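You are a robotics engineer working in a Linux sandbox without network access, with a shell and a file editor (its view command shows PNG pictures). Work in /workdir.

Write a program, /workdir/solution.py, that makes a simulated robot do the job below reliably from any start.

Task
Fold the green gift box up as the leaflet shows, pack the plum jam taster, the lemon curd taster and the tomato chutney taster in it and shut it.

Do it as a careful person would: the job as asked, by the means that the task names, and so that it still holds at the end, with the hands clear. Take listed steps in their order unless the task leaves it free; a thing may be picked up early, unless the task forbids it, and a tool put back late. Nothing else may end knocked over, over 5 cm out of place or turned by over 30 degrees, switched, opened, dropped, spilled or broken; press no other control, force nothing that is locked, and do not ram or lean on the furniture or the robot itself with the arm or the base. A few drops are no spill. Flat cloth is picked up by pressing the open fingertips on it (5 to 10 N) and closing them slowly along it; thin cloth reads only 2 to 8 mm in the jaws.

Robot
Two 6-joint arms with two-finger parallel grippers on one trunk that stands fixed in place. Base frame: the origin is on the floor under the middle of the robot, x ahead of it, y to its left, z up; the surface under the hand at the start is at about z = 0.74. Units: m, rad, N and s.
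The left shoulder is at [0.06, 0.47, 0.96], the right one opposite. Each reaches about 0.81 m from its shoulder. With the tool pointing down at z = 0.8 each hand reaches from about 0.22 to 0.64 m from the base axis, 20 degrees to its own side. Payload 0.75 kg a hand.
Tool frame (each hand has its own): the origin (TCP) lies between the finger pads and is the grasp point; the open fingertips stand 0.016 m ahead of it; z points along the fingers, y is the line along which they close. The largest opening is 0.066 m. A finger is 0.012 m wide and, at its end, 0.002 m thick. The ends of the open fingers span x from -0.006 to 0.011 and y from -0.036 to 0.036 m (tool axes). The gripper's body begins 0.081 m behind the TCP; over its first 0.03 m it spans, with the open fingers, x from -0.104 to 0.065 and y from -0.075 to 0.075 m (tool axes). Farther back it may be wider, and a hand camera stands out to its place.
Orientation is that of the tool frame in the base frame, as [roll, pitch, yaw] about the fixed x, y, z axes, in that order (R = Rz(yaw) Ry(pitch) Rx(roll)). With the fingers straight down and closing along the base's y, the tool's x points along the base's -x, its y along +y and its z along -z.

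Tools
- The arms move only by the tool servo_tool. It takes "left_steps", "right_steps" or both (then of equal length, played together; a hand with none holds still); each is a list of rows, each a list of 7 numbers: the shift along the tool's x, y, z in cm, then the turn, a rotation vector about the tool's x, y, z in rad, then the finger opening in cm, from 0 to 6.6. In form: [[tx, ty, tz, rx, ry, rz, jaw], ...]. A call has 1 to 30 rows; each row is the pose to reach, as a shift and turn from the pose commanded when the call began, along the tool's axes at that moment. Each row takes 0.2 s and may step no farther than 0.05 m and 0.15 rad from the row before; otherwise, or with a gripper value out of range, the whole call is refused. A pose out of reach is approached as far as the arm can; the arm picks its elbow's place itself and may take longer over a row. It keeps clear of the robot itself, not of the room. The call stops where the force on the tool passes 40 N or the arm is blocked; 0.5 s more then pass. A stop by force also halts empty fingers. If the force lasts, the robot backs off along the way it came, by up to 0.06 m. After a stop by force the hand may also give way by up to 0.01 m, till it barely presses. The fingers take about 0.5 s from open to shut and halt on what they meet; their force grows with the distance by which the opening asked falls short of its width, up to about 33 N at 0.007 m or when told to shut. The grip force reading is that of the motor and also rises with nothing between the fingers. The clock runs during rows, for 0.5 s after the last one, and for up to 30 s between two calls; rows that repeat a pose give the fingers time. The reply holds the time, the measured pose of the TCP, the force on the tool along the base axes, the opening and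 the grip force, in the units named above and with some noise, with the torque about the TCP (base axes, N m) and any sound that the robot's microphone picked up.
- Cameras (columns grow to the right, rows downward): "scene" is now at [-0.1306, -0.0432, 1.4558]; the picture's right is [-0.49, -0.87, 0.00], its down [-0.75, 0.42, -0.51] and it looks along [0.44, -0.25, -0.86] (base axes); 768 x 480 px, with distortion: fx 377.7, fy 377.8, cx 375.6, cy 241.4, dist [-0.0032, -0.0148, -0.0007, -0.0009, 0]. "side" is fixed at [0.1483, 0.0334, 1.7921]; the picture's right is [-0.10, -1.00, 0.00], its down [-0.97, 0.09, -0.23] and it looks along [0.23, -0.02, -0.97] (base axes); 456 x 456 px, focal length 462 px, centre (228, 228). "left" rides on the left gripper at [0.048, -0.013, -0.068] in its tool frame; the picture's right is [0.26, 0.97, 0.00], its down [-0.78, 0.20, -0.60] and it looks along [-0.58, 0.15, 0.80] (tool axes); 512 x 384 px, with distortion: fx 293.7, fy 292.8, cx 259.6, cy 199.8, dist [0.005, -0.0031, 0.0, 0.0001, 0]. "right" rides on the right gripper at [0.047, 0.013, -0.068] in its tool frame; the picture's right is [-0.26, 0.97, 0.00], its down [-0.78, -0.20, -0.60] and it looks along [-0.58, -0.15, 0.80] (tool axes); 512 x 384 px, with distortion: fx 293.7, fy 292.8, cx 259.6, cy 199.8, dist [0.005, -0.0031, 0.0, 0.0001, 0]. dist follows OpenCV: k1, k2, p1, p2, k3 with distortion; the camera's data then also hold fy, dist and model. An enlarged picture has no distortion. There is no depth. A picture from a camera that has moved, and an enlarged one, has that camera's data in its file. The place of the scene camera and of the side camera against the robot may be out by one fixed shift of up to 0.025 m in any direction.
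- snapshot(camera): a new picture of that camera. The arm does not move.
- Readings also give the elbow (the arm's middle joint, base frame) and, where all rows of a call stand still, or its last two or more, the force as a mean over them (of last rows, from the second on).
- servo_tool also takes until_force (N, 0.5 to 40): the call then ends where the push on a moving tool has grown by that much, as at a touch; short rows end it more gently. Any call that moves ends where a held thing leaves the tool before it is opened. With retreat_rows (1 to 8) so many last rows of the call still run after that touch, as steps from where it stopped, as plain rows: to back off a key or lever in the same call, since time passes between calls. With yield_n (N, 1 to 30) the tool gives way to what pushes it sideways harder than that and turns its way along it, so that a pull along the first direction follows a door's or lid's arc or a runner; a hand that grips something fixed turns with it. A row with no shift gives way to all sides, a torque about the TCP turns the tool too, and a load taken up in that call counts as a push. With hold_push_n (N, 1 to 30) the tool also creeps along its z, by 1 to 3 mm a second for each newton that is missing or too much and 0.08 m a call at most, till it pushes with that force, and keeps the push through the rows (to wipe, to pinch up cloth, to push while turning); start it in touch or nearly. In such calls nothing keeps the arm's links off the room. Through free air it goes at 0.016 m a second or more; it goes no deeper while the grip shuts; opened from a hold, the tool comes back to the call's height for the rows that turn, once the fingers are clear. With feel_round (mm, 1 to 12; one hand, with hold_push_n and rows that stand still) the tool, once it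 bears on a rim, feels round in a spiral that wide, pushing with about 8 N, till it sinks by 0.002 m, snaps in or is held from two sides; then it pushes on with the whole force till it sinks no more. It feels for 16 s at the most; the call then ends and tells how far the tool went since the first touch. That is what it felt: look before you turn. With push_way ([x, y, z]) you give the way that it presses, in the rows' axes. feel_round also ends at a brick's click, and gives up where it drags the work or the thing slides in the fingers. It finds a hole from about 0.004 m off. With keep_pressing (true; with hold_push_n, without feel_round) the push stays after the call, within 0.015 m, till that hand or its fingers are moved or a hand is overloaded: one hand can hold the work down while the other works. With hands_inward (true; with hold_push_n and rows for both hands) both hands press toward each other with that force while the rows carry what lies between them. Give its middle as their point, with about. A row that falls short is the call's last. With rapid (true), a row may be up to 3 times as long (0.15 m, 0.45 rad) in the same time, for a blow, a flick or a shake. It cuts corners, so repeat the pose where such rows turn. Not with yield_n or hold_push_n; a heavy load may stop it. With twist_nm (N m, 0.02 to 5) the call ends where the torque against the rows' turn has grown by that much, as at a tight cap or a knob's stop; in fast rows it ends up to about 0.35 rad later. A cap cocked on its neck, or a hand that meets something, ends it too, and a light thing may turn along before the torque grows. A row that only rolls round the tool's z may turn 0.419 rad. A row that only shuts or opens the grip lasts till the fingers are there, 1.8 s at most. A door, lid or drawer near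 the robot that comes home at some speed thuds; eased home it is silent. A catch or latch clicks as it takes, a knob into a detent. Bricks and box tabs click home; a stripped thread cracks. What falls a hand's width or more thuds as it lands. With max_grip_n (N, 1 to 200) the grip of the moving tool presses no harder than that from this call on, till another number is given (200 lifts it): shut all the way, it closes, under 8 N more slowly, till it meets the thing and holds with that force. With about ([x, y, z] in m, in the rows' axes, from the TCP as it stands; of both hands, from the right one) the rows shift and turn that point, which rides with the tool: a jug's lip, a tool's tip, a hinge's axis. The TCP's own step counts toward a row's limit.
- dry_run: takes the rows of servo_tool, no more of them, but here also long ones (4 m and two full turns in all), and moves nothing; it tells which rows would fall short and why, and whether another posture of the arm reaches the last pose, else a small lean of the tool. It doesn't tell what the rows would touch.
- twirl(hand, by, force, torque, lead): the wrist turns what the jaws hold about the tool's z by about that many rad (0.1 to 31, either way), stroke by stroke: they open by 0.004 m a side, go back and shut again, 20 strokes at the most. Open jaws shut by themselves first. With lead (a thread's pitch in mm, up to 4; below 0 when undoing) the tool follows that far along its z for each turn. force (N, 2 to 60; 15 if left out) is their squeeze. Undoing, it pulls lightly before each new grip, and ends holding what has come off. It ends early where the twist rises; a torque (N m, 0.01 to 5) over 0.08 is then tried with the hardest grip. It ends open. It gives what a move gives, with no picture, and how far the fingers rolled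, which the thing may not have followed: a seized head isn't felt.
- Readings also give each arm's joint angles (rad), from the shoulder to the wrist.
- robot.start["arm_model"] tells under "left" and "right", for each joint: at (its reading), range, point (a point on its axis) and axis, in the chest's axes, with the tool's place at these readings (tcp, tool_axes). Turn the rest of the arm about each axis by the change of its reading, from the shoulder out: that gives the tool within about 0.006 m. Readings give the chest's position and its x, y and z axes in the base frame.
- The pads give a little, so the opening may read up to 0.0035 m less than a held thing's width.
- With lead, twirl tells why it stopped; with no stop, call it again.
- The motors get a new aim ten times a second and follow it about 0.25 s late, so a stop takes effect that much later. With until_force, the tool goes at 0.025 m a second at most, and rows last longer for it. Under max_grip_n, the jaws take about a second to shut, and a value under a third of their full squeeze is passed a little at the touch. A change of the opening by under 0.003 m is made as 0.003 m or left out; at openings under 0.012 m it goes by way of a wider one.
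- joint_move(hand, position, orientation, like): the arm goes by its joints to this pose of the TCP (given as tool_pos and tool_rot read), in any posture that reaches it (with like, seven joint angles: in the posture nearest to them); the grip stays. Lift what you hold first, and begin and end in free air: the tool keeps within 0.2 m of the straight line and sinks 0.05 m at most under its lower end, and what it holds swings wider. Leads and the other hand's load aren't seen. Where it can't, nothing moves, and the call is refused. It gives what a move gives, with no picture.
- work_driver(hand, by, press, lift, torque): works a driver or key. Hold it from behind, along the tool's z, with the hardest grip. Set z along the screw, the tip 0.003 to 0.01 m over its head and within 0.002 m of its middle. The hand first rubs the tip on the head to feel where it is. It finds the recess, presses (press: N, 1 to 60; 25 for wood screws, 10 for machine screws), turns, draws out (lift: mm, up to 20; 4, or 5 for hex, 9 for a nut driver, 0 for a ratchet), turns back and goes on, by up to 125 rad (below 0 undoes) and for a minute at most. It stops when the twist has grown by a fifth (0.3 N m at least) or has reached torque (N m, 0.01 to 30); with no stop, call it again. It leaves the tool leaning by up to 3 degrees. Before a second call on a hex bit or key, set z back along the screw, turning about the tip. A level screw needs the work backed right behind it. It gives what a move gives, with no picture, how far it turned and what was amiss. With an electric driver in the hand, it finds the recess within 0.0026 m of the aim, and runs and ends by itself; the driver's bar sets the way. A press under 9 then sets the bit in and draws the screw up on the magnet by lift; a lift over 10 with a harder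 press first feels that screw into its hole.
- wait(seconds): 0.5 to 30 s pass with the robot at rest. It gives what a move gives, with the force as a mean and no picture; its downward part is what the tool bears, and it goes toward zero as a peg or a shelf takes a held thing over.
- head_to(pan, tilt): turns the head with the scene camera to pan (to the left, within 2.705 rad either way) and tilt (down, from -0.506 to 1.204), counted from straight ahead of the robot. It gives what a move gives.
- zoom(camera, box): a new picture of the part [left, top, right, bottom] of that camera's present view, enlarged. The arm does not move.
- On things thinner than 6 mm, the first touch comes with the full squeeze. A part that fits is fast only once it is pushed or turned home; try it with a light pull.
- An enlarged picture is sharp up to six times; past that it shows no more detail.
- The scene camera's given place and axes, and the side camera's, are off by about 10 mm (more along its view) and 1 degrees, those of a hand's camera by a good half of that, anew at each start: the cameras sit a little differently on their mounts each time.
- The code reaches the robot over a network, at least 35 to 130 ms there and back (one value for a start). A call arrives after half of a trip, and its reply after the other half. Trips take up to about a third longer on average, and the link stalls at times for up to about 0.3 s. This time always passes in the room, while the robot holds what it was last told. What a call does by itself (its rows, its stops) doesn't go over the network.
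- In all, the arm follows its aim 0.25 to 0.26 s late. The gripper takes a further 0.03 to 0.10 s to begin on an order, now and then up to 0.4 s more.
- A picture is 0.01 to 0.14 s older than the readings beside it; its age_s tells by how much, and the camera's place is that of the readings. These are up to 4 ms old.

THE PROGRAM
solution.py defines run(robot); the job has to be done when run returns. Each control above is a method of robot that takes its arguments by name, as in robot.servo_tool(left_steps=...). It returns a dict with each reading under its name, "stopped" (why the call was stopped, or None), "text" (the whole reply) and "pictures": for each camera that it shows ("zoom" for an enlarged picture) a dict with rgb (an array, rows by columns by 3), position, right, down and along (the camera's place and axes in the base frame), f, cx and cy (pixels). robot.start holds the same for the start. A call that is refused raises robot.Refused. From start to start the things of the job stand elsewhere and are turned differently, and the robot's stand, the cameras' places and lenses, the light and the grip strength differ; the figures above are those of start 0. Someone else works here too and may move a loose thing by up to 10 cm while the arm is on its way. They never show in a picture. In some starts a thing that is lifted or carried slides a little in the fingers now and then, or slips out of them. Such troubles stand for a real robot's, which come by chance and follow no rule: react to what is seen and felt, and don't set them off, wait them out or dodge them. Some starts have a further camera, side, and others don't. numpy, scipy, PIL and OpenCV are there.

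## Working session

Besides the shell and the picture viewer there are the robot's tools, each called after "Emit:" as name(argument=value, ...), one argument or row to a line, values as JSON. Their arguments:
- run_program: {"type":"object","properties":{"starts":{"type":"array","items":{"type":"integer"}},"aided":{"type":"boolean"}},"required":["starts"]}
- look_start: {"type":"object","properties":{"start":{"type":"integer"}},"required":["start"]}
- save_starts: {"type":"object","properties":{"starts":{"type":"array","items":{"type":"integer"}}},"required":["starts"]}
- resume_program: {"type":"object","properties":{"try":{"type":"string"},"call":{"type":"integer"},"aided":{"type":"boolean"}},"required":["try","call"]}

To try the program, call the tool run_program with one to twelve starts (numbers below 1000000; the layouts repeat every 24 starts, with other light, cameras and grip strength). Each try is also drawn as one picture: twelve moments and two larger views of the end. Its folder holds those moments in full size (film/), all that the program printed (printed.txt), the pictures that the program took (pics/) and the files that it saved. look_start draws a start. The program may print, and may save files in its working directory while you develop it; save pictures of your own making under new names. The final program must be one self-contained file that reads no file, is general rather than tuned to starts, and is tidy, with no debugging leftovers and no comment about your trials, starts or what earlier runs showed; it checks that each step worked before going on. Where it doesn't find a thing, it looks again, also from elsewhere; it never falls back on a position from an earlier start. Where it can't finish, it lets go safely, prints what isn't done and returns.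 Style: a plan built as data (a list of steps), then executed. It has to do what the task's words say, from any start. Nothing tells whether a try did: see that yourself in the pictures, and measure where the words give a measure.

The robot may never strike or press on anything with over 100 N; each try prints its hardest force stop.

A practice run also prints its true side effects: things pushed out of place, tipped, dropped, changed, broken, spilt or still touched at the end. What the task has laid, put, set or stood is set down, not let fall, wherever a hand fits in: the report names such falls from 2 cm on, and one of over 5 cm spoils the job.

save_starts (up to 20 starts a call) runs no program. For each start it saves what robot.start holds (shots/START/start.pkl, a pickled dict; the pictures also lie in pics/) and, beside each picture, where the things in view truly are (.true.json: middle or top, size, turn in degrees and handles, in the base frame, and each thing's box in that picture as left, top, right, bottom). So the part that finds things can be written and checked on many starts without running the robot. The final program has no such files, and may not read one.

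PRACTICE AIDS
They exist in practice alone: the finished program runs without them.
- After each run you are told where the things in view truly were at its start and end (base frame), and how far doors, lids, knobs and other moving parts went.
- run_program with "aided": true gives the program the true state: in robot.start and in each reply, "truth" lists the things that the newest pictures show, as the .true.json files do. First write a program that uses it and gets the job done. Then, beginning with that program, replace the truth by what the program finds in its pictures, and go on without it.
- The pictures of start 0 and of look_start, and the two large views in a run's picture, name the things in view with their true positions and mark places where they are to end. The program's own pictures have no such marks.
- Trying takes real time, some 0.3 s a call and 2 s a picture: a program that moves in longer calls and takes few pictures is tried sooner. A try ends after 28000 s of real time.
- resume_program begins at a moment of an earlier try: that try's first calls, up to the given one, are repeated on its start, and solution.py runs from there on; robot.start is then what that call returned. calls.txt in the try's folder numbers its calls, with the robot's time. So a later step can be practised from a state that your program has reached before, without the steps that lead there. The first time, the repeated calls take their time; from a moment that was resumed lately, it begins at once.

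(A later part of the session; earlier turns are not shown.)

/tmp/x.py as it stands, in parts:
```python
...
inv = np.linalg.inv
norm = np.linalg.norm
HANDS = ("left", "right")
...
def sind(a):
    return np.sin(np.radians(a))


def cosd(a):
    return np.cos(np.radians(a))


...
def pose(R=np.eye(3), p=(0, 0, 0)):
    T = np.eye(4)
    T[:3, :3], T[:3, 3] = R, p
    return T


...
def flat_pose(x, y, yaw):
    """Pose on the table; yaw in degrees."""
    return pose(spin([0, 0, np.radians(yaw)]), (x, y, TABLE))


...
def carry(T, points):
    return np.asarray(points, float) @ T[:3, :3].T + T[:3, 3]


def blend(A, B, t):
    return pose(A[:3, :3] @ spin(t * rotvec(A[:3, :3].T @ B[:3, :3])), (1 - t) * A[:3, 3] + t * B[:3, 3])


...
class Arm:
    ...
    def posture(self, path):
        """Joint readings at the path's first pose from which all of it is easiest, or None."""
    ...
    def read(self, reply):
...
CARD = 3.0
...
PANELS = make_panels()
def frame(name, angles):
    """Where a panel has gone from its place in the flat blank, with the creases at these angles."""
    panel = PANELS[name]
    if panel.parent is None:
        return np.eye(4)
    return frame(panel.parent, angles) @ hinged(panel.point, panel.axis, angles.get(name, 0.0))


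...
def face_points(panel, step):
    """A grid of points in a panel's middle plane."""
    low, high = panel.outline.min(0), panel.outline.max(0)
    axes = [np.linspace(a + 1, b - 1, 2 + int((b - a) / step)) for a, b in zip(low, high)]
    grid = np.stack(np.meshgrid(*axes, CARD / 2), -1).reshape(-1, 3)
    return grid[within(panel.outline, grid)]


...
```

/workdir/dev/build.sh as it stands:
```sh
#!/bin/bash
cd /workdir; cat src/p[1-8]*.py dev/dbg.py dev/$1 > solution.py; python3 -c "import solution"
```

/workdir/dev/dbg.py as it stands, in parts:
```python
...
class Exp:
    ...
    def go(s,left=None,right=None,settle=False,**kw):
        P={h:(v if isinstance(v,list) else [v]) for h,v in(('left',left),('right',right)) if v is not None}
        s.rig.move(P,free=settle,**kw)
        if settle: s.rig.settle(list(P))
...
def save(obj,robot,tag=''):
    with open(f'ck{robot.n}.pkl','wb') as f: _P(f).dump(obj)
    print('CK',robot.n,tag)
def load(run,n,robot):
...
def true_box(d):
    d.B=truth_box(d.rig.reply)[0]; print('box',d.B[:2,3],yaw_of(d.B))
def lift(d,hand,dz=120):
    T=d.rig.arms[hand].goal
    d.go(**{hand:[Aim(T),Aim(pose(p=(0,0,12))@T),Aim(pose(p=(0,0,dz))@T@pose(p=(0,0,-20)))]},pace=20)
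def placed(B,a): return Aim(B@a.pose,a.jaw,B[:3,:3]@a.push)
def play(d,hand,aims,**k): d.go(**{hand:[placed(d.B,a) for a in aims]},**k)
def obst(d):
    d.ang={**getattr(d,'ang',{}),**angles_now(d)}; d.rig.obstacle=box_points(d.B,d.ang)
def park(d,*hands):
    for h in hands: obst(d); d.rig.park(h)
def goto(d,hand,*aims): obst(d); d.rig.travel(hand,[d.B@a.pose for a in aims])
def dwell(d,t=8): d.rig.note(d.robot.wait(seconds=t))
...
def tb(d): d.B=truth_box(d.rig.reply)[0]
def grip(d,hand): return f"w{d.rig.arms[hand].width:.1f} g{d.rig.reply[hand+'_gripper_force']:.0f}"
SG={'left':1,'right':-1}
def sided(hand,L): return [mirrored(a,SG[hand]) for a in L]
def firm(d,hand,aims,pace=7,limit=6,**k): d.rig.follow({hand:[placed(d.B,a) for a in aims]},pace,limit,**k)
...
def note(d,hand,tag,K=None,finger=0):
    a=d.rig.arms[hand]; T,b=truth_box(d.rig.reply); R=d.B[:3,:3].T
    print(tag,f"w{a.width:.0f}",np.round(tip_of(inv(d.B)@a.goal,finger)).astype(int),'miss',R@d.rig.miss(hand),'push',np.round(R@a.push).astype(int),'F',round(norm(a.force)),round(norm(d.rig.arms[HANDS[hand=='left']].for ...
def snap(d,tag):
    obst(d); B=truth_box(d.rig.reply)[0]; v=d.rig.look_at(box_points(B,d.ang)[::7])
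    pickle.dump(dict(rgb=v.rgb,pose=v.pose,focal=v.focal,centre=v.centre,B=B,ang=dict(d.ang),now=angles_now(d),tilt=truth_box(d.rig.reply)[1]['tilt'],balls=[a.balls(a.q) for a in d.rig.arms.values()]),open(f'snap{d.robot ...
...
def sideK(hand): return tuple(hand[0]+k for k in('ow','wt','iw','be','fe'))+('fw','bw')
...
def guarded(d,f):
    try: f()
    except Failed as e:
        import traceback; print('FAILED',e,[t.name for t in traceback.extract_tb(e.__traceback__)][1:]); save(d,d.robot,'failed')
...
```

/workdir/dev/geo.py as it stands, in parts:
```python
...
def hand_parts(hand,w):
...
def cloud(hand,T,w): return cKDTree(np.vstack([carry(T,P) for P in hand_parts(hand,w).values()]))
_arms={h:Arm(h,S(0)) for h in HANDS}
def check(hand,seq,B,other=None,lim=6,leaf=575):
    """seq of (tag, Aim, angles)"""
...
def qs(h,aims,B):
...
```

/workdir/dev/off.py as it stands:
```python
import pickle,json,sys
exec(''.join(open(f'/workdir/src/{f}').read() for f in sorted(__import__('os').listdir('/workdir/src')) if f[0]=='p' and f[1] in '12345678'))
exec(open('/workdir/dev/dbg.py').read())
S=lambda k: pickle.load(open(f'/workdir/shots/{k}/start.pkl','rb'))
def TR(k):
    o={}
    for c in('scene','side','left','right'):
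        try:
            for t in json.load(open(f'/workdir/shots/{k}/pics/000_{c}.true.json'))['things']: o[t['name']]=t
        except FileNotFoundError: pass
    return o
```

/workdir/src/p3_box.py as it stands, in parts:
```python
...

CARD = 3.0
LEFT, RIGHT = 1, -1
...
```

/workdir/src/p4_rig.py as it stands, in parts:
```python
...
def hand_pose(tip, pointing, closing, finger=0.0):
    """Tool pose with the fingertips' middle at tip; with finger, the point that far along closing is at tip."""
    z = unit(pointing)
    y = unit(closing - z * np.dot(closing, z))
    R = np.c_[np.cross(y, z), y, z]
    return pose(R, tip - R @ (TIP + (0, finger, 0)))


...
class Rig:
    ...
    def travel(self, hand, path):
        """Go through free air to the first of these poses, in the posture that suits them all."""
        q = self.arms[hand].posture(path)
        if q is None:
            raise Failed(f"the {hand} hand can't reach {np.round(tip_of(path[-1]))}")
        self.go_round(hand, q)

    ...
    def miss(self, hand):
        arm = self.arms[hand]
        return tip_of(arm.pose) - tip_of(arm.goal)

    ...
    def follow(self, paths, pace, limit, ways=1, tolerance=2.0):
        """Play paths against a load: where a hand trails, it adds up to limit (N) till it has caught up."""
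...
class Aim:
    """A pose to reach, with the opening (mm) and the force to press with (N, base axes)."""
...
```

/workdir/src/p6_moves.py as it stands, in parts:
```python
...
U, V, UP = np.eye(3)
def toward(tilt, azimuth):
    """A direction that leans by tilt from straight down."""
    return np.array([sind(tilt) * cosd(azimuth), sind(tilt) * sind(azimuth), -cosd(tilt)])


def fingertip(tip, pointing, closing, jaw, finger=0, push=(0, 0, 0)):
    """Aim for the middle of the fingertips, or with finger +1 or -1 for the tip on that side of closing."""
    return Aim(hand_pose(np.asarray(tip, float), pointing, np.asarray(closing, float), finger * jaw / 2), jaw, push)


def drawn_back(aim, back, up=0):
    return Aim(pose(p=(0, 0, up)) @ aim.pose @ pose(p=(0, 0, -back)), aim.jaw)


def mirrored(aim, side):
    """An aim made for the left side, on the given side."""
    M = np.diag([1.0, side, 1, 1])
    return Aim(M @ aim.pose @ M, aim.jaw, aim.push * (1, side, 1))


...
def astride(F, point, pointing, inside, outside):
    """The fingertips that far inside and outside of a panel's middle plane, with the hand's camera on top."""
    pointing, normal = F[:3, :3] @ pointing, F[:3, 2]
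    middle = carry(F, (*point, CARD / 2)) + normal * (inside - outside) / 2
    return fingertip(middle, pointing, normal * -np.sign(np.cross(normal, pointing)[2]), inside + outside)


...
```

```bash
cd /workdir && cat > dev/t25.py <<'EOF'
exec(open('/workdir/dev/geo.py').read())
B=flat_pose(315,90,0)
base={'front':89,'back':89.5,**{s+k:90 for s in('left ','right ') for k in('front ear','back ear','outer','top','inner')}}
walls=cKDTree(np.vstack([carry(frame(n,base),face_points(p,3)) for n,p in PANELS.items() if n!='floor']))
P=np.vstack(list(hand_parts('right',52).values()))[::2]
def jar_d(W,c): return np.hypot(np.maximum(norm(W[:,:2]-c,axis=1)-21.5,0),np.maximum(W[:,2]-41,0)).min()
for name,places in(('row8',[(8,47),(8,0),(8,-47)]),('row0',[(0,47),(0,0),(0,-47)]),('C',[(0,44),(20,0),(0,-44)])):
  print(name)
  for i,c in enumerate(places):
    out=[]
    for tilt,az,flip in itertools.product((15,20,25),range(0,95,10),(1,-1)):
        z=toward(tilt,az); T=hand_pose(np.array([*c,25.]),z,flip*np.cross(UP,z))
        W=carry(T,P); dw=min(walls.query(W+(0,0,h),distance_upper_bound=30)[0].min() for h in(0,30,60))-1.5
        dj=min([jar_d(W,o) for o in places[:i]]+[30])
        out.append((min(dw,2*dj),dw,dj,tilt,az,flip,T))
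    out.sort(key=lambda o:-o[0]); n=0
    for o in out:
        q=_arms['right'].posture([B@pose(p=(0,0,90))@o[-1],B@o[-1]])
        if q is None: continue
        print('  ',c,np.round(o[1:3]),o[3:6],np.round(q,1)); n+=1
        if n>3: break
EOF
time python3 dev/t25.py
```

```text
row8
   (8, 47) [ 2. 30.] (20, 40, -1) [ 1.2  1.1  0.4 -0.2  1.3 -2.6]
   (8, 47) [ 1. 30.] (20, 50, -1) [ 1.2  1.   0.6 -0.1  1.2 -2.8]
   (8, 47) [ 0. 30.] (25, 30, -1) [ 1.3  1.   0.6 -0.3  1.2 -2.3]
   (8, 47) [-0. 30.] (25, 40, -1) [ 1.2  1.   0.7 -0.2  1.1 -2.5]
   (8, 0) [ 5. 10.] (20, 50, -1) [ 1.2  0.8  1.  -0.1  1.  -2.8]
   (8, 0) [4. 5.] (15, 40, -1) [ 1.2  0.9  0.8 -0.1  1.2 -2.6]
   (8, 0) [2. 6.] (20, 40, -1) [ 1.2  0.8  1.  -0.2  1.  -2.6]
   (8, 0) [ 2. 10.] (25, 50, -1) [ 1.2  0.7  1.2 -0.2  0.8 -2.7]
   (8, -47) [-1.  0.] (20, 10, -1) [ 1.2  0.7  1.1 -0.3  1.1 -2. ]
   (8, -47) [-1. 19.] (25, 70, 1) [ 1.1  0.6  1.4  0.1  0.7 -0.2]
   (8, -47) [-1. 18.] (15, 70, 1) [ 1.1  0.7  1.2  0.   1.  -0.2]
   (8, -47) [-1.  0.] (25, 0, 1) [ 1.2  0.8  1.1 -0.4  1.2  1.4]
row0
   (0, 47) [ 0. 30.] (25, 30, 1) [ 1.3  1.1  0.5 -0.3  1.2  0.8]
   (0, 47) [-0. 30.] (25, 60, 1) [ 1.2  0.9  0.8 -0.1  1.   0.2]
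   (0, 47) [-0. 30.] (25, 30, -1) [ 1.3  1.   0.6 -0.3  1.2 -2.3]
   (0, 47) [-0. 30.] (20, 40, -1) [ 1.2  1.1  0.5 -0.2  1.3 -2.6]
   (0, 0) [ 2. 10.] (15, 50, -1) [ 1.2  0.8  0.9 -0.1  1.1 -2.8]
   (0, 0) [ 1. 10.] (20, 50, -1) [ 1.2  0.8  1.1 -0.1  1.  -2.8]
   (0, 0) [ 1. 10.] (25, 50, 1) [ 1.2  0.7  1.1 -0.2  0.9  0.4]
   (0, 0) [ 1. 15.] (25, 60, 1) [ 1.2  0.7  1.2 -0.1  0.8  0.1]
   (0, -47) [-0. 28.] (15, 90, 1) [ 1.1  0.7  1.2  0.1  1.1 -0.6]
   (0, -47) [-1. 28.] (25, 90, 1) [ 1.   0.6  1.4  0.3  0.8 -0.7]
   (0, -47) [-1. 28.] (20, 90, 1) [ 1.   0.7  1.3  0.2  0.9 -0.6]
   (0, -47) [-1. 28.] (15, 90, -1) [1.1 0.7 1.2 0.1 1.  2.6]
C
   (0, 44) [ 0. 30.] (25, 30, 1) [ 1.3  1.   0.6 -0.3  1.2  0.8]
   (0, 44) [-0. 30.] (20, 30, -1) [ 1.2  1.1  0.4 -0.2  1.4 -2.4]
   (0, 44) [-0. 30.] (20, 50, 1) [ 1.2  1.   0.5 -0.1  1.2  0.4]
   (0, 44) [-0. 30.] (25, 30, -1) [ 1.3  1.   0.7 -0.3  1.2 -2.3]
   (20, 0) [7. 0.] (20, 0, -1) [ 1.2  1.1  0.4 -0.3  1.5 -1.9]
   (20, 0) [3. 0.] (20, 10, -1) [ 1.2  1.   0.7 -0.3  1.3 -2. ]
   (20, 0) [1. 0.] (20, 20, -1) [ 1.2  0.9  0.8 -0.3  1.2 -2.2]
   (20, 0) [16.  0.] (25, 0, -1) [ 1.3  1.   0.6 -0.4  1.4 -1.8]
   (0, -44) [-0. 17.] (15, 90, 1) [ 1.1  0.7  1.1  0.1  1.1 -0.6]
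   (0, -44) [-1. 18.] (20, 90, -1) [1.  0.6 1.3 0.2 0.9 2.5]
   (0, -44) [-1. 19.] (25, 90, 1) [ 1.   0.6  1.4  0.3  0.8 -0.7]
   (0, -44) [-1. 18.] (20, 90, 1) [ 1.1  0.7  1.3  0.2  0.9 -0.6]
real	0m31.351s
user	0m27.558s
sys	0m0.117s
```

```bash
cd /workdir && cat >> src/p6_moves.py <<'EOF'


def at_side_wall(side, height, jaw, force=0):
    """A hand astride a finished side wall."""
    return mirrored(fingertip((5, 90, height), U * sind(33) - UP * cosd(33), V, jaw, push=-force * UP), side)


def at_jar(place, tilt, azimuth, jaw, force=0):
    """The right hand on the lid of a jar that stands at place."""
    pointing = toward(tilt, azimuth)
    return fingertip(place + (JAR_HEIGHT - 12) * UP, pointing, np.cross(pointing, UP), jaw, push=-force * UP)
EOF
sed -i 's/^CARD = 3.0/CARD = 3.0\nJAR_WIDTH, JAR_HEIGHT = 43.0, 38.0/' src/p3_box.py
cat > dev/t26.py <<'EOF'
exec(open('/workdir/dev/geo.py').read())
base={'front':89,'back':89.5,**{s+k:90 for s in('left ','right ') for k in('front ear','back ear','outer','top','inner')}}
for B in(flat_pose(340,105,35),flat_pose(345,105,45)):
  for c,t in(((24,0),27),((-15,38),17),((-15,-38),17)):
    a=at_jar(np.array([*c,3.]),t,0,52)
    check('right',[(str(c),Aim(B@drawn_back(a,0,80).pose,52),base),(str(c),Aim(B@a.pose,52),base)],B,lim=9)
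  D=flat_pose(340,124,0); a=at_side_wall(1,36,0)
  print(qs('left',[Aim(D@a.pose),Aim(B@a.pose)],np.eye(4)), qs('right',[Aim(D@at_side_wall(-1,36,0).pose),Aim(B@at_side_wall(-1,36,0).pose)],np.eye(4)))
  check('left',[('carry',Aim(B@a.pose,9),base)],B)
  check('right',[('carry',Aim(B@at_side_wall(-1,36,0).pose,9),base)],B)
EOF
python3 dev/t26.py
```

```text
 (24, 0) [ 24   0 109] q 1.2 0.9 0.8 -0.3 1.0 -2.5 
 (24, 0) [24  0 29] q 1.2 1.1 0.9 -0.3 0.9 -2.4 
(-15, 38) [-15  38 109] q 1.2 1.1 0.5 -0.2 1.3 -2.5 
(-15, 38) [-15  38  29] q 1.2 1.1 0.6 -0.2 1.1 -2.5 f+:front7 f-:front7,lfe5,lo6,lt0,li-0 d405:slab8
(-15, -38) [-15 -38 109] q 1.1 0.8 1.0 -0.2 1.1 -2.6 
(-15, -38) [-15 -38  29] q 1.1 0.9 1.1 -0.2 0.9 -2.5 f+:front7,rfe5,ro6,rt0,ri-0 f-:front7
q1<0.50 -1.3..-0.7 0.5..0.9 2.1..2.3 q1<0.88 -0.7..-0.5 0.5..1.0 0.9..1.6
   carry [ 5 90 36] q 1.2 0.5 2.0 -0.7 0.9 2.3 f+:lfe4,lbe4,lo0,lt4 t+:lo-0 f-:lfe4,lbe4,lt3,li0 t-:li-1
   carry [  5 -90  36] q 1.1 0.8 1.4 -0.5 0.5 0.9 f+:rfe4,rbe4,rt3,ri0 t+:ri-1 f-:rfe4,rbe4,ro0,rt4 t-:ro-0
 (24, 0) [ 24   0 109] q 1.2 0.9 0.8 -0.2 1.0 -2.7 
 (24, 0) [24  0 29] q 1.2 1.0 0.9 -0.2 0.8 -2.6 
(-15, 38) [-15  38 109] q 1.2 1.0 0.7 -0.1 1.2 -2.7 
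(-15, 38) [-15  38  29] q 1.2 1.1 0.8 -0.1 1.0 -2.7 f+:front7 f-:front7,lfe5,lo6,lt0,li-0
(-15, -38) [-15 -38 109] q 1.1 0.8 1.0 -0.1 1.1 -2.8 
(-15, -38) [-15 -38  29] q 1.1 0.9 1.0 -0.1 0.9 -2.8 f+:front7,rfe5,ro6,rt0,ri-0 f-:front7
q1<0.55 -1.3..-0.6 0.5..1.1 2.1..2.4 q1<0.88 -0.7..-0.3 0.4..1.0 0.4..1.6
   carry [ 5 90 36] q 1.2 0.6 1.9 -0.6 1.1 2.4 f+:lfe4,lbe4,lo0,lt4 t+:lo-0 f-:lfe4,lbe4,lt3,li0 t-:li-1
   carry [  5 -90  36] q 1.0 0.8 1.3 -0.3 0.4 0.4 f+:rfe4,rbe4,rt3,ri0 t+:ri-1 f-:rfe4,rbe4,ro0,rt4 t-:ro-0
```

```bash
cd /workdir && cat >> dev/dbg.py <<'EOF'
def drag_by_side(d,hand,to):
    A=lambda z,w: at_side_wall(SG[hand],z,w); B=d.B; obst(d)
    d.rig.travel(hand,[B@drawn_back(A(40,30),70).pose,B@A(40,30).pose,to@A(40,30).pose,to@drawn_back(A(40,30),70).pose])
    play(d,hand,[drawn_back(A(40,30),45)],settle=True); play(d,hand,[A(40,30)],pace=15); play(d,hand,[A(40,0)]*3)
    d.rig.follow({hand:[placed(blend(B,to,t),A(40.5,0)) for t in(.5,1)]},10,4); d.B=to; note(d,hand,'carried',('fw',))
    play(d,hand,[A(40,30)]*3+[drawn_back(A(40,30),70)],pace=15); note(d,hand,'off',('fw',))
def jars_true(reply): return {t['name'].split()[0]:np.array(t['centre'])*1000 for t in reply.get('truth',[]) if t['name'].endswith(' taster')}
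def pack(d,jar,place,tilt):
    rig=d.rig; arm=rig.arms['right']; obst(d); foot=np.array([*jar[:2],745.])
    az=np.degrees(np.arctan2(jar[1]+470,jar[0]-60)); G=lambda w,up=0: drawn_back(at_jar(foot,tilt,az,w),0,up)
    P=lambda w,up=0,f=0: placed(d.B,drawn_back(at_jar(np.array([*place,CARD]),tilt,0,w,f),0,up))
    rig.travel('right',[G(62,90).pose,G(62).pose,G(62,90).pose,P(62,85).pose,P(62).pose])
    d.go(right=[G(62,35)],settle=True); d.go(right=[G(62)],pace=12,settle=True); d.go(right=[G(36)]*4); w=arm.width; g=grip(d,'right')
    d.go(right=[G(36,20),G(36,85)],pace=15,holding=True); d.go(right=[P(36,85)],pace=25,holding=True); d.go(right=[P(36,50)],pace=15,settle=True,holding=True)
    d.go(right=[P(36,6)],pace=10,settle=True,holding=True); m=rig.miss('right'); d.go(right=[P(36,-1.5)],pace=3,holding=True); m2=rig.miss('right')
    d.go(right=[P(50,-1)]*3); d.go(right=[P(50,15),drawn_back(P(50,15),30,60)],pace=12)
    print('jar',g,m,m2,{k:np.round(carry(inv(d.B),v)).astype(int).tolist() for k,v in jars_true(rig.reply).items()})
EOF
cat > dev/e49.py <<'EOF'
def run(robot):
    d,robot=load('080_start0',611,robot); guarded(d,lambda: chain(d,robot))
def chain(d,robot):
    tb(d); h='left'; A=lambda z,w,f=0: at_side_wall(1,z,w,f); n=lambda t: note(d,h,t+' '+grip(d,h),sideK(h)[:3])
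    play(d,h,[A(36,28)],pace=12,settle=True); play(d,h,[A(36,0)]*4); n('shut'); play(d,h,[A(36,28)]*3+[A(80,28),A(80,4)],pace=15,settle=True); n('above')
    for f in(8,16,22): play(d,h,[A(72,4,f)],pace=3); n('top')
    dwell(d,2); play(d,h,[A(72,4),A(85,4)]); n('off')
    lift(d,'right',190); park(d,'right'); tb(d); drag_by_side(d,'left',flat_pose(345,105,40)); park(d,'left'); snap(d,'E'); true_box(d); save(d,robot,'E')
    for jar,place,tilt in(((404,-336),(24,0),27),((390,-274),(-15,31),17),((376,-213),(-15,-31),17)): pack(d,jar,place,tilt); tb(d)
    park(d,'right'); snap(d,'packed'); save(d,robot,'packed')
EOF
dev/build.sh e49.py
```

```text
(no output)
```

Emit:
resume_program(
  try="080_start0",
  call=611,
  aided=true,
)

```text
start 0: the program ran to its end; ended at 975 s after 32 calls; force stops 0; side effects: none; picture: runs/081_start0/film.png
truly, at the start (base frame, m): green gift box middle [0.322, 0.047, 0.741], turned -105.0 degrees; plum jam taster middle [0.404, -0.336, 0.764], turned 13.0 degrees; green gift box inside top [0.326, 0.046, 0.743], turned -105.0 degrees; lemon curd taster middle [0.39, -0.274, 0.764], turned 13.0 degrees; tomato chutney taster middle [0.376, -0.213, 0.764], turned 13.0 degrees; green gift box back wall middle [0.408, 0.024, 0.741], turned to -0.0 degrees (shut 90.0, open 0.0); green gift box right back ear middle [0.377, -0.087, 0.741], turned to 0.0 degrees (shut 90.0, open 0.0); green gift box right outer wall middle [0.29, -0.075, 0.741], turned to -0.0 degrees (shut 90.0, open 0.0); taster tray middle [0.39, -0.274, 0.746], turned 13.0 degrees; green gift box right wall top middle [0.281, -0.11, 0.741], turned to 0.0 degrees (shut 90.0, open 0.0); green gift box front wall middle [0.236,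 0.069, 0.741], turned to 0.0 degrees (shut 90.0, open 0.0); green gift box lid middle [0.493, 0.002, 0.741], turned to -0.0 degrees (shut 90.0, open 0.0); green gift box right front ear middle [0.208, -0.042, 0.741], turned to -0.0 degrees (shut 90.0, open 0.0); green gift box right lid wing middle [0.466, -0.1, 0.741], turned to 0.0 degrees (shut 90.0, open 0.0); green gift box right inner wall middle [0.272, -0.144, 0.741], turned to 0.0 degrees (shut 90.0, open 0.0); green gift box left back ear middle [0.436, 0.136, 0.741], turned to 0.0 degrees (shut 90.0, open 0.0)
truly, at the end (base frame, m): green gift box middle [0.345, 0.105, 0.741], turned -50.0 degrees; plum jam taster middle [0.404, -0.336, 0.764], turned 13.0 degrees; green gift box inside top [0.348, 0.108, 0.743], turned -50.0 degrees; lemon curd taster middle [0.39, -0.274, 0.764], turned 13.0 degrees; tomato chutney taster middle [0.376, -0.213, 0.764], turned 13.0 degrees; green gift box left lid wing middle [0.322, 0.223, 0.862], turned to 0.1 degrees (shut 90.0, open 0.0); green gift box tuck flap middle [0.389, 0.142, 0.945], turned to -0.0 degrees (shut 90.0, open 0.0); taster tray middle [0.39, -0.274, 0.746], turned 13.0 degrees; green gift box left wall top middle [0.287, 0.174, 0.806], turned to 92.6 degrees (shut 90.0, open 0.0); green gift box lid middle [0.389, 0.142, 0.861], turned to 0.4 degrees (shut 90.0, open 0.0); green gift box left back ear middle [0.312, 0.195, 0.773], turned to 89.5 degrees (shut 90.0, open 0.0); green gift box left outer wall middle [0.285, 0.177, 0.774], turned to 89.6 degrees (shut 90.0, open 0.0); green gift box left inner wall middle [0.29, 0.172, 0.774], turned to 86.7 degrees (shut 90.0, open 0.0); green gift box left front ear middle [0.263, 0.154, 0.773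], turned to 89.5 degrees (shut 90.0, open 0.0)
truly, parts that move: green gift box back wall turns from 90 (shut) to 0 (open) degrees: -0 at the start, -0 to 89.5 on the way, 89.4 at the end; green gift box right back ear turns from 90 (shut) to 0 (open) degrees: 0 at the start, 0 to 89.5 on the way, 89.5 at the end; green gift box right outer wall turns from 90 (shut) to 0 (open) degrees: -0 at the start, -0 to 89.6 on the way, 89.6 at the end; green gift box right wall top turns from 90 (shut) to 0 (open) degrees: 0 at the start, 0 to 0 on the way, 0 at the end; green gift box front wall turns from 90 (shut) to 0 (open) degrees: 0 at the start, 0 to 89.4 on the way, 89.4 at the end; green gift box lid turns from 90 (shut) to 0 (open) degrees: -0 at the start, -0 to 0.5 on the way, 0.4 at the end; green gift box right front ear turns from 90 (shut) to 0 (open) degrees: -0 at the start, -0 to -0 on the way, -0 at the end; green gift box right lid wing turns from 90 (shut) to 0 (open) degrees: 0 at the start, 0 to 1.2 on the way, 1.2 at the end
HEARD 616 ['heard: click, click']
shut w8.5 g33 w8 [ 5 90 36] miss [-0.8 -0.1 -1.3] push [0 0 0] F 3 22 box [0 0 1] 0 0 liw=99.8 low=89.8 lwt=80.5
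above w4.7 g0 w5 [ 5 90 80] miss [-0.2  0.  -0.2] push [0 0 0] F 0 23 box [0 0 1] 0 0 liw=98.6 low=89.6 lwt=80.7
top w4.7 g0 w5 [ 5 90 72] miss [-2.4  0.2 -0.5] push [ 0  0 -8] F 8 22 box [0 0 1] 0 0 liw=98.5 low=90.3 lwt=80.7
top w4.7 g0 w5 [ 5 90 72] miss [-2.6 -0.1 -1.4] push [  0   0 -16] F 14 22 box [0 0 1] 0 0 liw=92.1 low=90.4 lwt=87.2
top w5.5 g2 w6 [ 5 90 72] miss [-2.6  1.3 -2.1] push [  0   0 -22] F 18 21 box [0 0 1] 0 0 liw=85.7 low=89.6 lwt=94.5
off w4.7 g0 w5 [ 5 90 85] miss [0.7 0.2 1.7] push [0 0 0] F 2 23 box [0 0 1] 0 0 liw=85.6 low=89.6 lwt=93.7
carried w8 [ 5 90 40] miss [-0.1 -0.4  0.1] push [0 2 3] F 1 3 box [0 0 3] 0 1 fw=89.4
off w30 [-33  90  99] miss [ 1.8 -2.5  2.2] push [0 0 0] F 2 2 box [0 0 1] 0 0 fw=89.4
box [345. 105.] 40.0
CK 643 E
FAILED the right hand can't reach [363. 120. 769.] ['<lambda>', 'chain', 'pack', 'travel']
CK 643 failed
```

```bash
cd /workdir && python3 - <<'EOF'
p='dev/dbg.py'; s=open(p).read()
s=s.replace("az=np.degrees(np.arctan2(jar[1]+470,jar[0]-60)); G","az=np.degrees(np.arctan2(jar[1]+470,jar[0]-60))-22; G")
open(p,'w').write(s)
EOF
cat > dev/e50.py <<'EOF'
def run(robot):
    d,robot=load('081_start0',643,robot); guarded(d,lambda: chain(d,robot))
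def chain(d,robot):
    for jar,place,tilt in(((404,-336),(24,0),27),((390,-274),(-15,31),17),((376,-213),(-15,-31),17)): pack(d,jar,place,tilt); tb(d)
    park(d,'right'); snap(d,'packed'); save(d,robot,'packed')
    drag_by_side(d,'left',flat_pose(340,100,0)); park(d,'left'); true_box(d); snap(d,'F'); save(d,robot,'F')
EOF
dev/build.sh e50.py
```

```text
(no output)
```

Emit:
resume_program(
  try="081_start0",
  call=643,
  aided=true,
)

```text
start 0: the program ran to its end; ended at 1079 s after 81 calls; force stops 0; side effects: none; picture: runs/082_start0/film.png
truly, at the start (base frame, m): green gift box middle [0.322, 0.047, 0.741], turned -105.0 degrees; plum jam taster middle [0.404, -0.336, 0.764], turned 13.0 degrees; green gift box inside top [0.326, 0.046, 0.743], turned -105.0 degrees; lemon curd taster middle [0.39, -0.274, 0.764], turned 13.0 degrees; tomato chutney taster middle [0.376, -0.213, 0.764], turned 13.0 degrees; green gift box back wall middle [0.408, 0.024, 0.741], turned to -0.0 degrees (shut 90.0, open 0.0); green gift box right back ear middle [0.377, -0.087, 0.741], turned to 0.0 degrees (shut 90.0, open 0.0); green gift box right outer wall middle [0.29, -0.075, 0.741], turned to -0.0 degrees (shut 90.0, open 0.0); taster tray middle [0.39, -0.274, 0.746], turned 13.0 degrees; green gift box right wall top middle [0.281, -0.11, 0.741], turned to 0.0 degrees (shut 90.0, open 0.0); green gift box front wall middle [0.236, 0.069, 0.741], turned to 0.0 degrees (shut 90.0, open 0.0); green gift box lid middle [0.493, 0.002, 0.741], turned to -0.0 degrees (shut 90.0, open 0.0); green gift box right front ear middle [0.208, -0.042, 0.741], turned to -0.0 degrees (shut 90.0, open 0.0); green gift box right lid wing middle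 [0.466, -0.1, 0.741], turned to 0.0 degrees (shut 90.0, open 0.0); green gift box right inner wall middle [0.272, -0.144, 0.741], turned to 0.0 degrees (shut 90.0, open 0.0); green gift box left back ear middle [0.436, 0.136, 0.741], turned to 0.0 degrees (shut 90.0, open 0.0)
truly, at the end (base frame, m): green gift box middle [0.34, 0.099, 0.741], turned -89.0 degrees; plum jam taster middle [0.37, 0.102, 0.762], turned 19.0 degrees; green gift box inside top [0.344, 0.099, 0.743], turned -89.0 degrees; lemon curd taster middle [0.325, 0.13, 0.762], turned 7.0 degrees; tomato chutney taster middle [0.336, 0.065, 0.762], turned 2.0 degrees; green gift box left lid wing middle [0.394, 0.206, 0.862], turned to 0.1 degrees (shut 90.0, open 0.0); taster tray middle [0.39, -0.274, 0.746], turned 13.0 degrees; green gift box left wall top middle [0.338, 0.189, 0.806], turned to 91.5 degrees (shut 90.0, open 0.0); green gift box left outer wall middle [0.338, 0.192, 0.774], turned to 89.6 degrees (shut 90.0, open 0.0); green gift box tuck flap middle [0.397, 0.1, 0.945], turned to -0.0 degrees (shut 90.0, open 0.0); green gift box left front ear middle [0.306, 0.188, 0.773], turned to 89.5 degrees (shut 90.0, open 0.0); green gift box left inner wall middle [0.338, 0.185, 0.774], turned to 87.9 degrees (shut 90.0, open 0.0); green gift box lid middle [0.397, 0.1, 0.861], turned to 0.4 degrees (shut 90.0, open 0.0)
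truly, parts that move: green gift box back wall turns from 90 (shut) to 0 (open) degrees: -0 at the start, -0 to 89.5 on the way, 89.5 at the end; green gift box right back ear turns from 90 (shut) to 0 (open) degrees: 0 at the start, 0 to 89.5 on the way, 89.5 at the end; green gift box right outer wall turns from 90 (shut) to 0 (open) degrees: -0 at the start, -0 to 89.6 on the way, 89.6 at the end; green gift box right wall top turns from 90 (shut) to 0 (open) degrees: 0 at the start, 0 to 83.1 on the way, 83.1 at the end; green gift box front wall turns from 90 (shut) to 0 (open) degrees: 0 at the start, 0 to 89.5 on the way, 89.5 at the end; green gift box lid turns from 90 (shut) to 0 (open) degrees: -0 at the start, -0 to 0.5 on the way, 0.4 at the end; green gift box right front ear turns from 90 (shut) to 0 (open) degrees: -0 at the start, -0 to -0 on the way, -0 at the end; green gift box right lid wing turns from 90 (shut) to 0 (open) degrees: 0 at the start, 0 to 1.2 on the way, 1.2 at the end
jar w41.5 g26 [ 0.2  0.2 -0.2] [1.  1.4 2.4] {'plum': [25, 0, 22], 'lemon': [-209, -319, 24], 'tomato': [-181, -264, 24]}
jar w41.8 g26 [-0.2  0.3  0.3] [-0.4  0.7  3.1] {'plum': [25, 0, 22], 'lemon': [-16, 32, 22], 'tomato': [-181, -264, 24]}
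jar w41.8 g26 [0.6 1.2 2.8] [ 1.2 -0.9  3.4] {'plum': [25, 0, 22], 'lemon': [-16, 32, 22], 'tomato': [-16, -33, 22]}
CK 709 packed
carried w8 [ 5 90 40] miss [-1.7 -1.1  0. ] push [-2 -1  3] F 4 2 box [ 0 -1  2] 1 0 fw=89.5
off w30 [-33  90  99] miss [ 2.3  0.  -0.1] push [0 0 0] F 3 1 box [ 0 -1  1] 1 0 fw=89.5
box [340.  99.] 1.0
CK 724 F
```

```bash
cd /workdir && cat >> src/p6_moves.py <<'EOF'


def over_front_wall(side, jaw, force=0, height=52):
    """A hand astride the finished box's front wall."""
    return mirrored(fingertip((-56.5, 42, height), toward(40, -90), U, jaw, push=-force * UP), side)


def at_flap(angle, jaw, depth=14, slant=22, roll=1):
    """The left hand astride the flap of the upright lid."""
    F = frame("flap", {"back": 90, "flap": angle})
    pointing = F[:3, :3] @ (-V * cosd(slant) - U * sind(slant))
    return fingertip(carry(F, (266, 77 - depth, CARD / 2)), pointing, roll * F[:3, 2], jaw)


def at_wing(along, inside, outside, height=180):
    """The left hand at the crease between the upright lid and its left wing."""
    return astride(frame("lid", {"back": 90}), (height, 82.2 + along), -V * cosd(15) - U * sind(15), inside, outside)
EOF
cat > dev/t27.py <<'EOF'
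exec(open('/workdir/dev/geo.py').read())
base={'front':89,'back':90,**{s+k:90 for s in('left ','right ') for k in('front ear','back ear','outer','top','inner')}}
B=flat_pose(340,100,0)
for h in HANDS:
    a=over_front_wall(SG[h],3); check(h,[('hold',Aim(B@a.pose,30),{**base,'flap':140,'left wing':90,'right wing':0})],B,lim=10)
other=cloud('right',B@over_front_wall(-1,3).pose,3)
for slant in(10,22,30):
  for roll in(1,-1):
    print(slant,roll,qs('left',[at_flap(a,3,14,slant,roll) for a in(0,40,80,120,145)],B))
    if _arms['left'].posture([B@at_flap(a,3,14,slant,roll).pose for a in(0,40,80,120,145)]) is not None:
        check('left',[(str(a),Aim(B@at_flap(a,3,14,slant,roll).pose,3),{**base,'flap':a}) for a in(0,80,120,145)],B,other,lim=2)
EOF
python3 dev/t27.py
```

```text
    hold [-56  42  52] q 0.7 0.3 2.3 -1.6 -0.5 0.8 rail:lw3
    hold [-56 -42  52] q 1.1 0.7 1.7 1.0 0.4 -1.4 
10 1 q1<0.70 1.7..2.1 1.2..1.6 -2.3..0.7
       0 [ 56  63 211] q 0.3 0.4 2.1 1.7 1.3 0.7 f+:flap1 t+:flap0 f-:flap1 t-:flap-0
      80 [ 22  63 182] q 0.3 0.4 2.4 2.0 1.4 -1.1 f+:flap1 t+:flap0 f-:flap1 t-:flap-0
     120 [ 26  63 158] q 0.3 0.6 2.3 2.1 1.5 -1.9 f+:flap1,lw2 t+:flap-0 b+:lw1 f-:flap1 t-:flap-0
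     145 [ 36  63 147] q 0.3 0.7 2.2 2.0 1.6 -2.3 f+:flap1,lw-1 t+:flap-0 b+:lw-1 f-:flap1 t-:flap0
10 -1 q1<0.72 -1.5..-1.1 -1.6..-1.2 -2.3..0.7
       0 [ 56  63 211] q 0.3 0.3 2.1 -1.5 -1.3 0.7 f+:flap1 t+:flap-0 f-:flap1 t-:flap0
      80 [ 22  63 182] q 0.3 0.4 2.4 -1.1 -1.4 -1.1 f+:flap1 t+:flap-0 f-:flap1 t-:flap0
     120 [ 26  63 158] q 0.3 0.6 2.3 -1.1 -1.6 -1.9 f+:flap1 t+:flap-0 f-:flap1 t-:flap-0
     145 [ 36  63 147] q 0.3 0.7 2.2 -1.1 -1.6 -2.3 f+:flap1 t+:flap0 f-:flap1,lw-1 t-:flap-0 b-:lw-1
22 1 q1<0.82 1.5..2.4 1.0..1.8 -2.4..0.9
       0 [ 56  63 211] q 0.3 0.3 2.1 1.5 1.1 0.9 f+:flap1 t+:flap0 f-:flap1 t-:flap-0
      80 [ 22  63 182] q 0.4 0.3 2.5 2.3 1.3 -1.2 f+:flap1 t+:flap0 f-:flap1 t-:flap-0
     120 [ 26  63 158] q 0.4 0.7 2.4 2.3 1.7 -2.0 f+:flap1 t+:flap-0 f-:flap1 t-:flap-0
     145 [ 36  63 147] q 0.4 0.8 2.2 2.2 1.8 -2.4 f+:flap1,lw-1 t+:flap-0 b+:lw-1 f-:flap1 t-:flap-0
22 -1 q1<0.84 1.5..2.4 1.0..1.8 -5.6..-2.2
30 1 q1<0.90 1.3..2.6 0.8..2.0 -2.4..1.1
       0 [ 56  63 211] q 0.3 0.2 2.0 1.3 1.0 1.1 f+:flap1 t+:flap0 f-:flap1 t-:flap-0
      80 [ 22  63 182] q 0.5 0.3 2.6 2.6 1.2 -1.3 f+:flap1 t+:flap0 f-:flap1 t-:flap-0
     120 [ 26  63 158] q 0.5 0.7 2.4 2.5 1.8 -2.0 f+:flap1 t+:flap-0 f-:flap1 t-:flap0
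     145 [ 36  63 147] q 0.4 0.9 2.2 2.3 2.0 -2.4 f+:flap1,lw-1 t+:flap-0 b+:lw-1 f-:flap1 t-:flap-0
30 -1 q1<0.91 1.3..2.7 0.8..2.0 -5.6..-2.0
```

```bash
cd /workdir && cat >> dev/dbg.py <<'EOF'
def hold_front(d,hand,P=14):
    A=lambda *a: over_front_wall(SG[hand],*a)
    goto(d,hand,drawn_back(A(30),70),A(30)); play(d,hand,[drawn_back(A(30),35)],settle=True); play(d,hand,[A(30)],pace=12,settle=True)
    play(d,hand,[A(0)]*4+[A(0,P)]); note(d,hand,'hold '+grip(d,hand),('fw',))
def free_front(d,hand):
    A=lambda *a: over_front_wall(SG[hand],*a)
    play(d,hand,[A(0),A(30),A(30),drawn_back(A(30),70)],pace=20)
def flap(d,peak=135,each=True):
    h='left'; n=lambda t: note(d,h,t,('tf','l','llw')); A=at_flap
    turn=[A(a,0) for a in np.linspace(0,peak,6)[1:]]; back=[A(peak-25,0),A(0.62*peak-6,0)]; r=0.62*peak-6
    goto(d,h,drawn_back(A(0,30),50),A(0,30),*turn); play(d,h,[drawn_back(A(0,30),35)],settle=True); play(d,h,[A(0,30)],pace=12); play(d,h,[A(0,0)]*4); n('grip')
    for a in turn:
        firm(d,h,[a],pace=9,limit=4)
        if each: n('turn')
    dwell(d); play(d,h,back,pace=9); play(d,h,[A(r,24)]*3+[drawn_back(A(r,24),60)],pace=15); n('out')
def wing(d,hand,each=True):
    n=lambda t: note(d,hand,t,('tf','l',hand[0]+'lw')); A=lambda *L: sided(hand,[at_wing(*s) for s in L])
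    first=A((75,44,22),(48,44,22)); bend=A((47,79,-13),(41,95,-29),(26,107,-41),(6,111,-45),(-12,108,-42))
    again=A((65,108,-42),(62,24,20)); over=A((24,24,20),(2,28,20),(-24,26,14),(-24,7.5,1.5)); out=A((-24,50,8),(62,50,12))
    goto(d,hand,drawn_back(first[0],20),*first,*bend,*again,*over,*out); play(d,hand,first[:1],settle=True); play(d,hand,first[1:],pace=10)
    for b in bend:
        firm(d,hand,[b])
        if each: n('bend')
    dwell(d,2); play(d,hand,again,pace=15,settle=True); n('again')
    for o in over:
        firm(d,hand,[o])
        if each or o is over[-1]: n('over')
    dwell(d); play(d,hand,out,pace=12); n('out')
EOF
cat > dev/e51.py <<'EOF'
def run(robot):
    d,robot=load('082_start0',724,robot); guarded(d,lambda: chain(d,robot))
def chain(d,robot):
    hold_front(d,'right'); tb(d); flap(d); save(d,robot,'flap'); tb(d); wing(d,'left'); save(d,robot,'lwing')
    free_front(d,'right'); park(d,'right'); tb(d); hold_front(d,'left'); tb(d); wing(d,'right',False); free_front(d,'left'); park(d,'right','left'); snap(d,'wings'); save(d,robot,'wings')
EOF
dev/build.sh e51.py
```

```text
(no output)
```

Emit:
resume_program(
  try="082_start0",
  call=724,
  aided=true,
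)

```text
start 0: the program ran to its end; ended at 1245 s after 107 calls; force stops 0; side effects: gift tomato was dropped, not set down; tomato chutney taster was let fall 6 cm into its place; picture: runs/083_start0/film.png
truly, at the start (base frame, m): green gift box middle [0.322, 0.047, 0.741], turned -105.0 degrees; plum jam taster middle [0.404, -0.336, 0.764], turned 13.0 degrees; green gift box inside top [0.326, 0.046, 0.743], turned -105.0 degrees; lemon curd taster middle [0.39, -0.274, 0.764], turned 13.0 degrees; tomato chutney taster middle [0.376, -0.213, 0.764], turned 13.0 degrees; green gift box back wall middle [0.408, 0.024, 0.741], turned to -0.0 degrees (shut 90.0, open 0.0); green gift box right back ear middle [0.377, -0.087, 0.741], turned to 0.0 degrees (shut 90.0, open 0.0); green gift box right outer wall middle [0.29, -0.075, 0.741], turned to -0.0 degrees (shut 90.0, open 0.0); taster tray middle [0.39, -0.274, 0.746], turned 13.0 degrees; green gift box right wall top middle [0.281, -0.11, 0.741], turned to 0.0 degrees (shut 90.0, open 0.0); green gift box front wall middle [0.236, 0.069, 0.741], turned to 0.0 degrees (shut 90.0, open 0.0); green gift box lid middle [0.493, 0.002, 0.741], turned to -0.0 degrees (shut 90.0, open 0.0); green gift box right front ear middle [0.208, -0.042, 0.741], turned to -0.0 degrees (shut 90.0, open 0.0); green gift box right lid wing middle [0.466, -0.1, 0.741], turned to 0.0 degrees (shut 90.0, open 0.0); green gift box right inner wall middle [0.272, -0.144, 0.741], turned to 0.0 degrees (shut 90.0, open 0.0); green gift box left back ear middle [0.436, 0.136, 0.741], turned to 0.0 degrees (shut 90.0, open 0.0)
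truly, at the end (base frame, m): green gift box middle [0.334, 0.098, 0.741], turned -88.0 degrees; plum jam taster middle [0.361, 0.099, 0.762], turned 14.0 degrees; green gift box inside top [0.338, 0.098, 0.743], turned -88.0 degrees; lemon curd taster middle [0.319, 0.129, 0.762], turned 9.0 degrees; tomato chutney taster middle [0.362, -0.238, 0.764], turned 44.0 degrees; green gift box left lid wing middle [0.364, 0.178, 0.861], turned to 98.9 degrees (shut 90.0, open 0.0); taster tray middle [0.39, -0.274, 0.746], turned 13.0 degrees; green gift box left wall top middle [0.332, 0.188, 0.806], turned to 91.5 degrees (shut 90.0, open 0.0); green gift box left outer wall middle [0.331, 0.192, 0.774], turned to 89.6 degrees (shut 90.0, open 0.0); green gift box left front ear middle [0.3, 0.187, 0.773], turned to 89.5 degrees (shut 90.0, open 0.0); green gift box tuck flap middle [0.362, 0.099, 0.922], turned to 77.3 degrees (shut 90.0, open 0.0); green gift box left inner wall middle [0.332, 0.185, 0.774], turned to 87.8 degrees (shut 90.0, open 0.0); green gift box lid middle [0.39, 0.1, 0.861], turned to 0.2 degrees (shut 90.0, open 0.0)
truly, parts that move: green gift box back wall turns from 90 (shut) to 0 (open) degrees: -0 at the start, -0 to 91.2 on the way, 90.1 at the end; green gift box right back ear turns from 90 (shut) to 0 (open) degrees: 0 at the start, 0 to 0 on the way, 0 at the end; green gift box right outer wall turns from 90 (shut) to 0 (open) degrees: -0 at the start, -0 to 89.6 on the way, 89.6 at the end; green gift box right wall top turns from 90 (shut) to 0 (open) degrees: 0 at the start, 0 to 83.1 on the way, 83.1 at the end; green gift box front wall turns from 90 (shut) to 0 (open) degrees: 0 at the start, 0 to 90.5 on the way, 89.3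 at the end; green gift box lid turns from 90 (shut) to 0 (open) degrees: -0 at the start, -1.5 to 4.1 on the way, 0.2 at the end; green gift box right front ear turns from 90 (shut) to 0 (open) degrees: -0 at the start, -0 to 89.5 on the way, 89.5 at the end; green gift box right lid wing turns from 90 (shut) to 0 (open) degrees: 0 at the start, 0 to 165.6 on the way, 96.5 at the end
hold w2.5 g33 w2 [-57 -42  52] miss [-0.1 -0.9 -1.2] push [  0   0 -14] F 12 1 box [-1  0  2] 1 0 fw=89.7
grip w2 [ 56  63 211] miss [ 0.3  1.7 -0.4] push [0 0 0] F 3 12 box [0 0 2] 0 0 l=1.1 llw=0.1 tf=-0.1
turn w2 [ 40  63 207] miss [0.9 1.1 0.1] push [0 0 0] F 1 11 box [0 0 1] -1 0 l=1.7 llw=0.1 tf=24.3
turn w2 [ 28  63 196] miss [1.3 1.1 0.6] push [0 0 0] F 3 12 box [0 0 1] -1 0 l=1.6 llw=0.1 tf=52.0
turn w2 [ 22  63 181] miss [0.  1.4 0.9] push [0 0 0] F 3 11 box [0 0 1] -1 0 l=2.3 llw=0.1 tf=78.4
turn w2 [ 23  63 165] miss [-1.   1.1  0.6] push [ 2 -3 -1] F 6 12 box [ 0 -1  1] -1 0 l=2.7 llw=0.1 tf=106.1
turn w2 [ 32  63 151] miss [-1.   0.9  0.3] push [ 2 -3  0] F 8 12 box [ 0 -1  1] -1 0 l=2.7 llw=0.1 tf=132.9
out w24 [  0 119 188] miss [0.7 0.3 1.5] push [0 0 0] F 3 12 box [ 0 -1  2] -1 0 l=1.0 llw=0.1 tf=77.3
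CK 749 flap
bend w66 [ 10 129 125] miss [ 0.4  1.2 -0.7] push [-1 -1  1] F 3 13 box [0 0 2] 1 0 llw=10.0
bend w66 [ -5 123 125] miss [ 0.2 -0.   0.4] push [ 0 -4 -1] F 5 13 box [0 0 3] 1 2 llw=23.5
bend w66 [-18 108 125] miss [ 1.3  0.7 -0.8] push [-1 -2  0] F 5 13 box [0 0 3] 1 2 llw=47.6
bend w66 [-22  88 125] miss [ 1.2 -0.2 -0.4] push [-1  0  1] F 3 13 box [0 0 2] 1 1 llw=84.1 tf=77.3
bend w66 [-19  70 125] miss [ 1.4 -1.3  0.2] push [ 0 -2 -1] F 3 12 box [0 0 2] 1 0 llw=113.9 tf=77.3
again w44 [ 54 144 125] miss [0.8 0.5 0.2] push [0 0 0] F 2 12 box [0 0 1] 1 0 l=0.6 llw=63.7
over w44 [ 54 106 125] miss [ 0.9 -0.9 -0. ] push [0 0 0] F 3 12 box [0 0 1] 1 0 l=0.6 llw=63.7
over w47 [ 52  84 125] miss [ 1.3  1.5 -0.2] push [0 0 0] F 4 13 box [0 0 1] 1 0 l=0.1 llw=87.2 tf=77.3
over w40 [ 50  58 125] miss [ 0.2  1.9 -0.1] push [0 0 0] F 4 12 box [ 0 -1  1] 1 0 l=-1.3 llw=133.3 tf=77.3
over w9 [ 53  58 125] miss [1.1 0.8 0.3] push [0 0 0] F 4 13 box [ 0 -1  1] 1 0 l=-0.5 llw=165.8 tf=77.3
out w61 [ 38 144 125] miss [ 0.7 -1.5  1.5] push [0 0 0] F 4 13 box [ 0 -1  1] 1 0 l=-0.5 llw=99.0
CK 780 lwing
hold w2.5 g33 w2 [-56  42  52] miss [-1.9  0.  -0.4] push [  0   0 -14] F 11 2 box [-2  1  2] 0 0 fw=89.5
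again w44 [  54 -144  125] miss [-1.7 -1.1 -2.3] push [0 0 0] F 4 13 box [0 1 2] 0 0 rlw=62.5
over w9 [ 54 -58 125] miss [0.5 0.7 1.3] push [0 0 0] F 4 14 box [0 1 2] 0 0 l=-0.1 rlw=165.6 tf=77.3
out w61 [  38 -144  125] miss [ 0.3 -0.3 -1. ] push [0 0 0] F 5 14 box [0 1 2] 0 0 rlw=96.5
CK 831 wings
```

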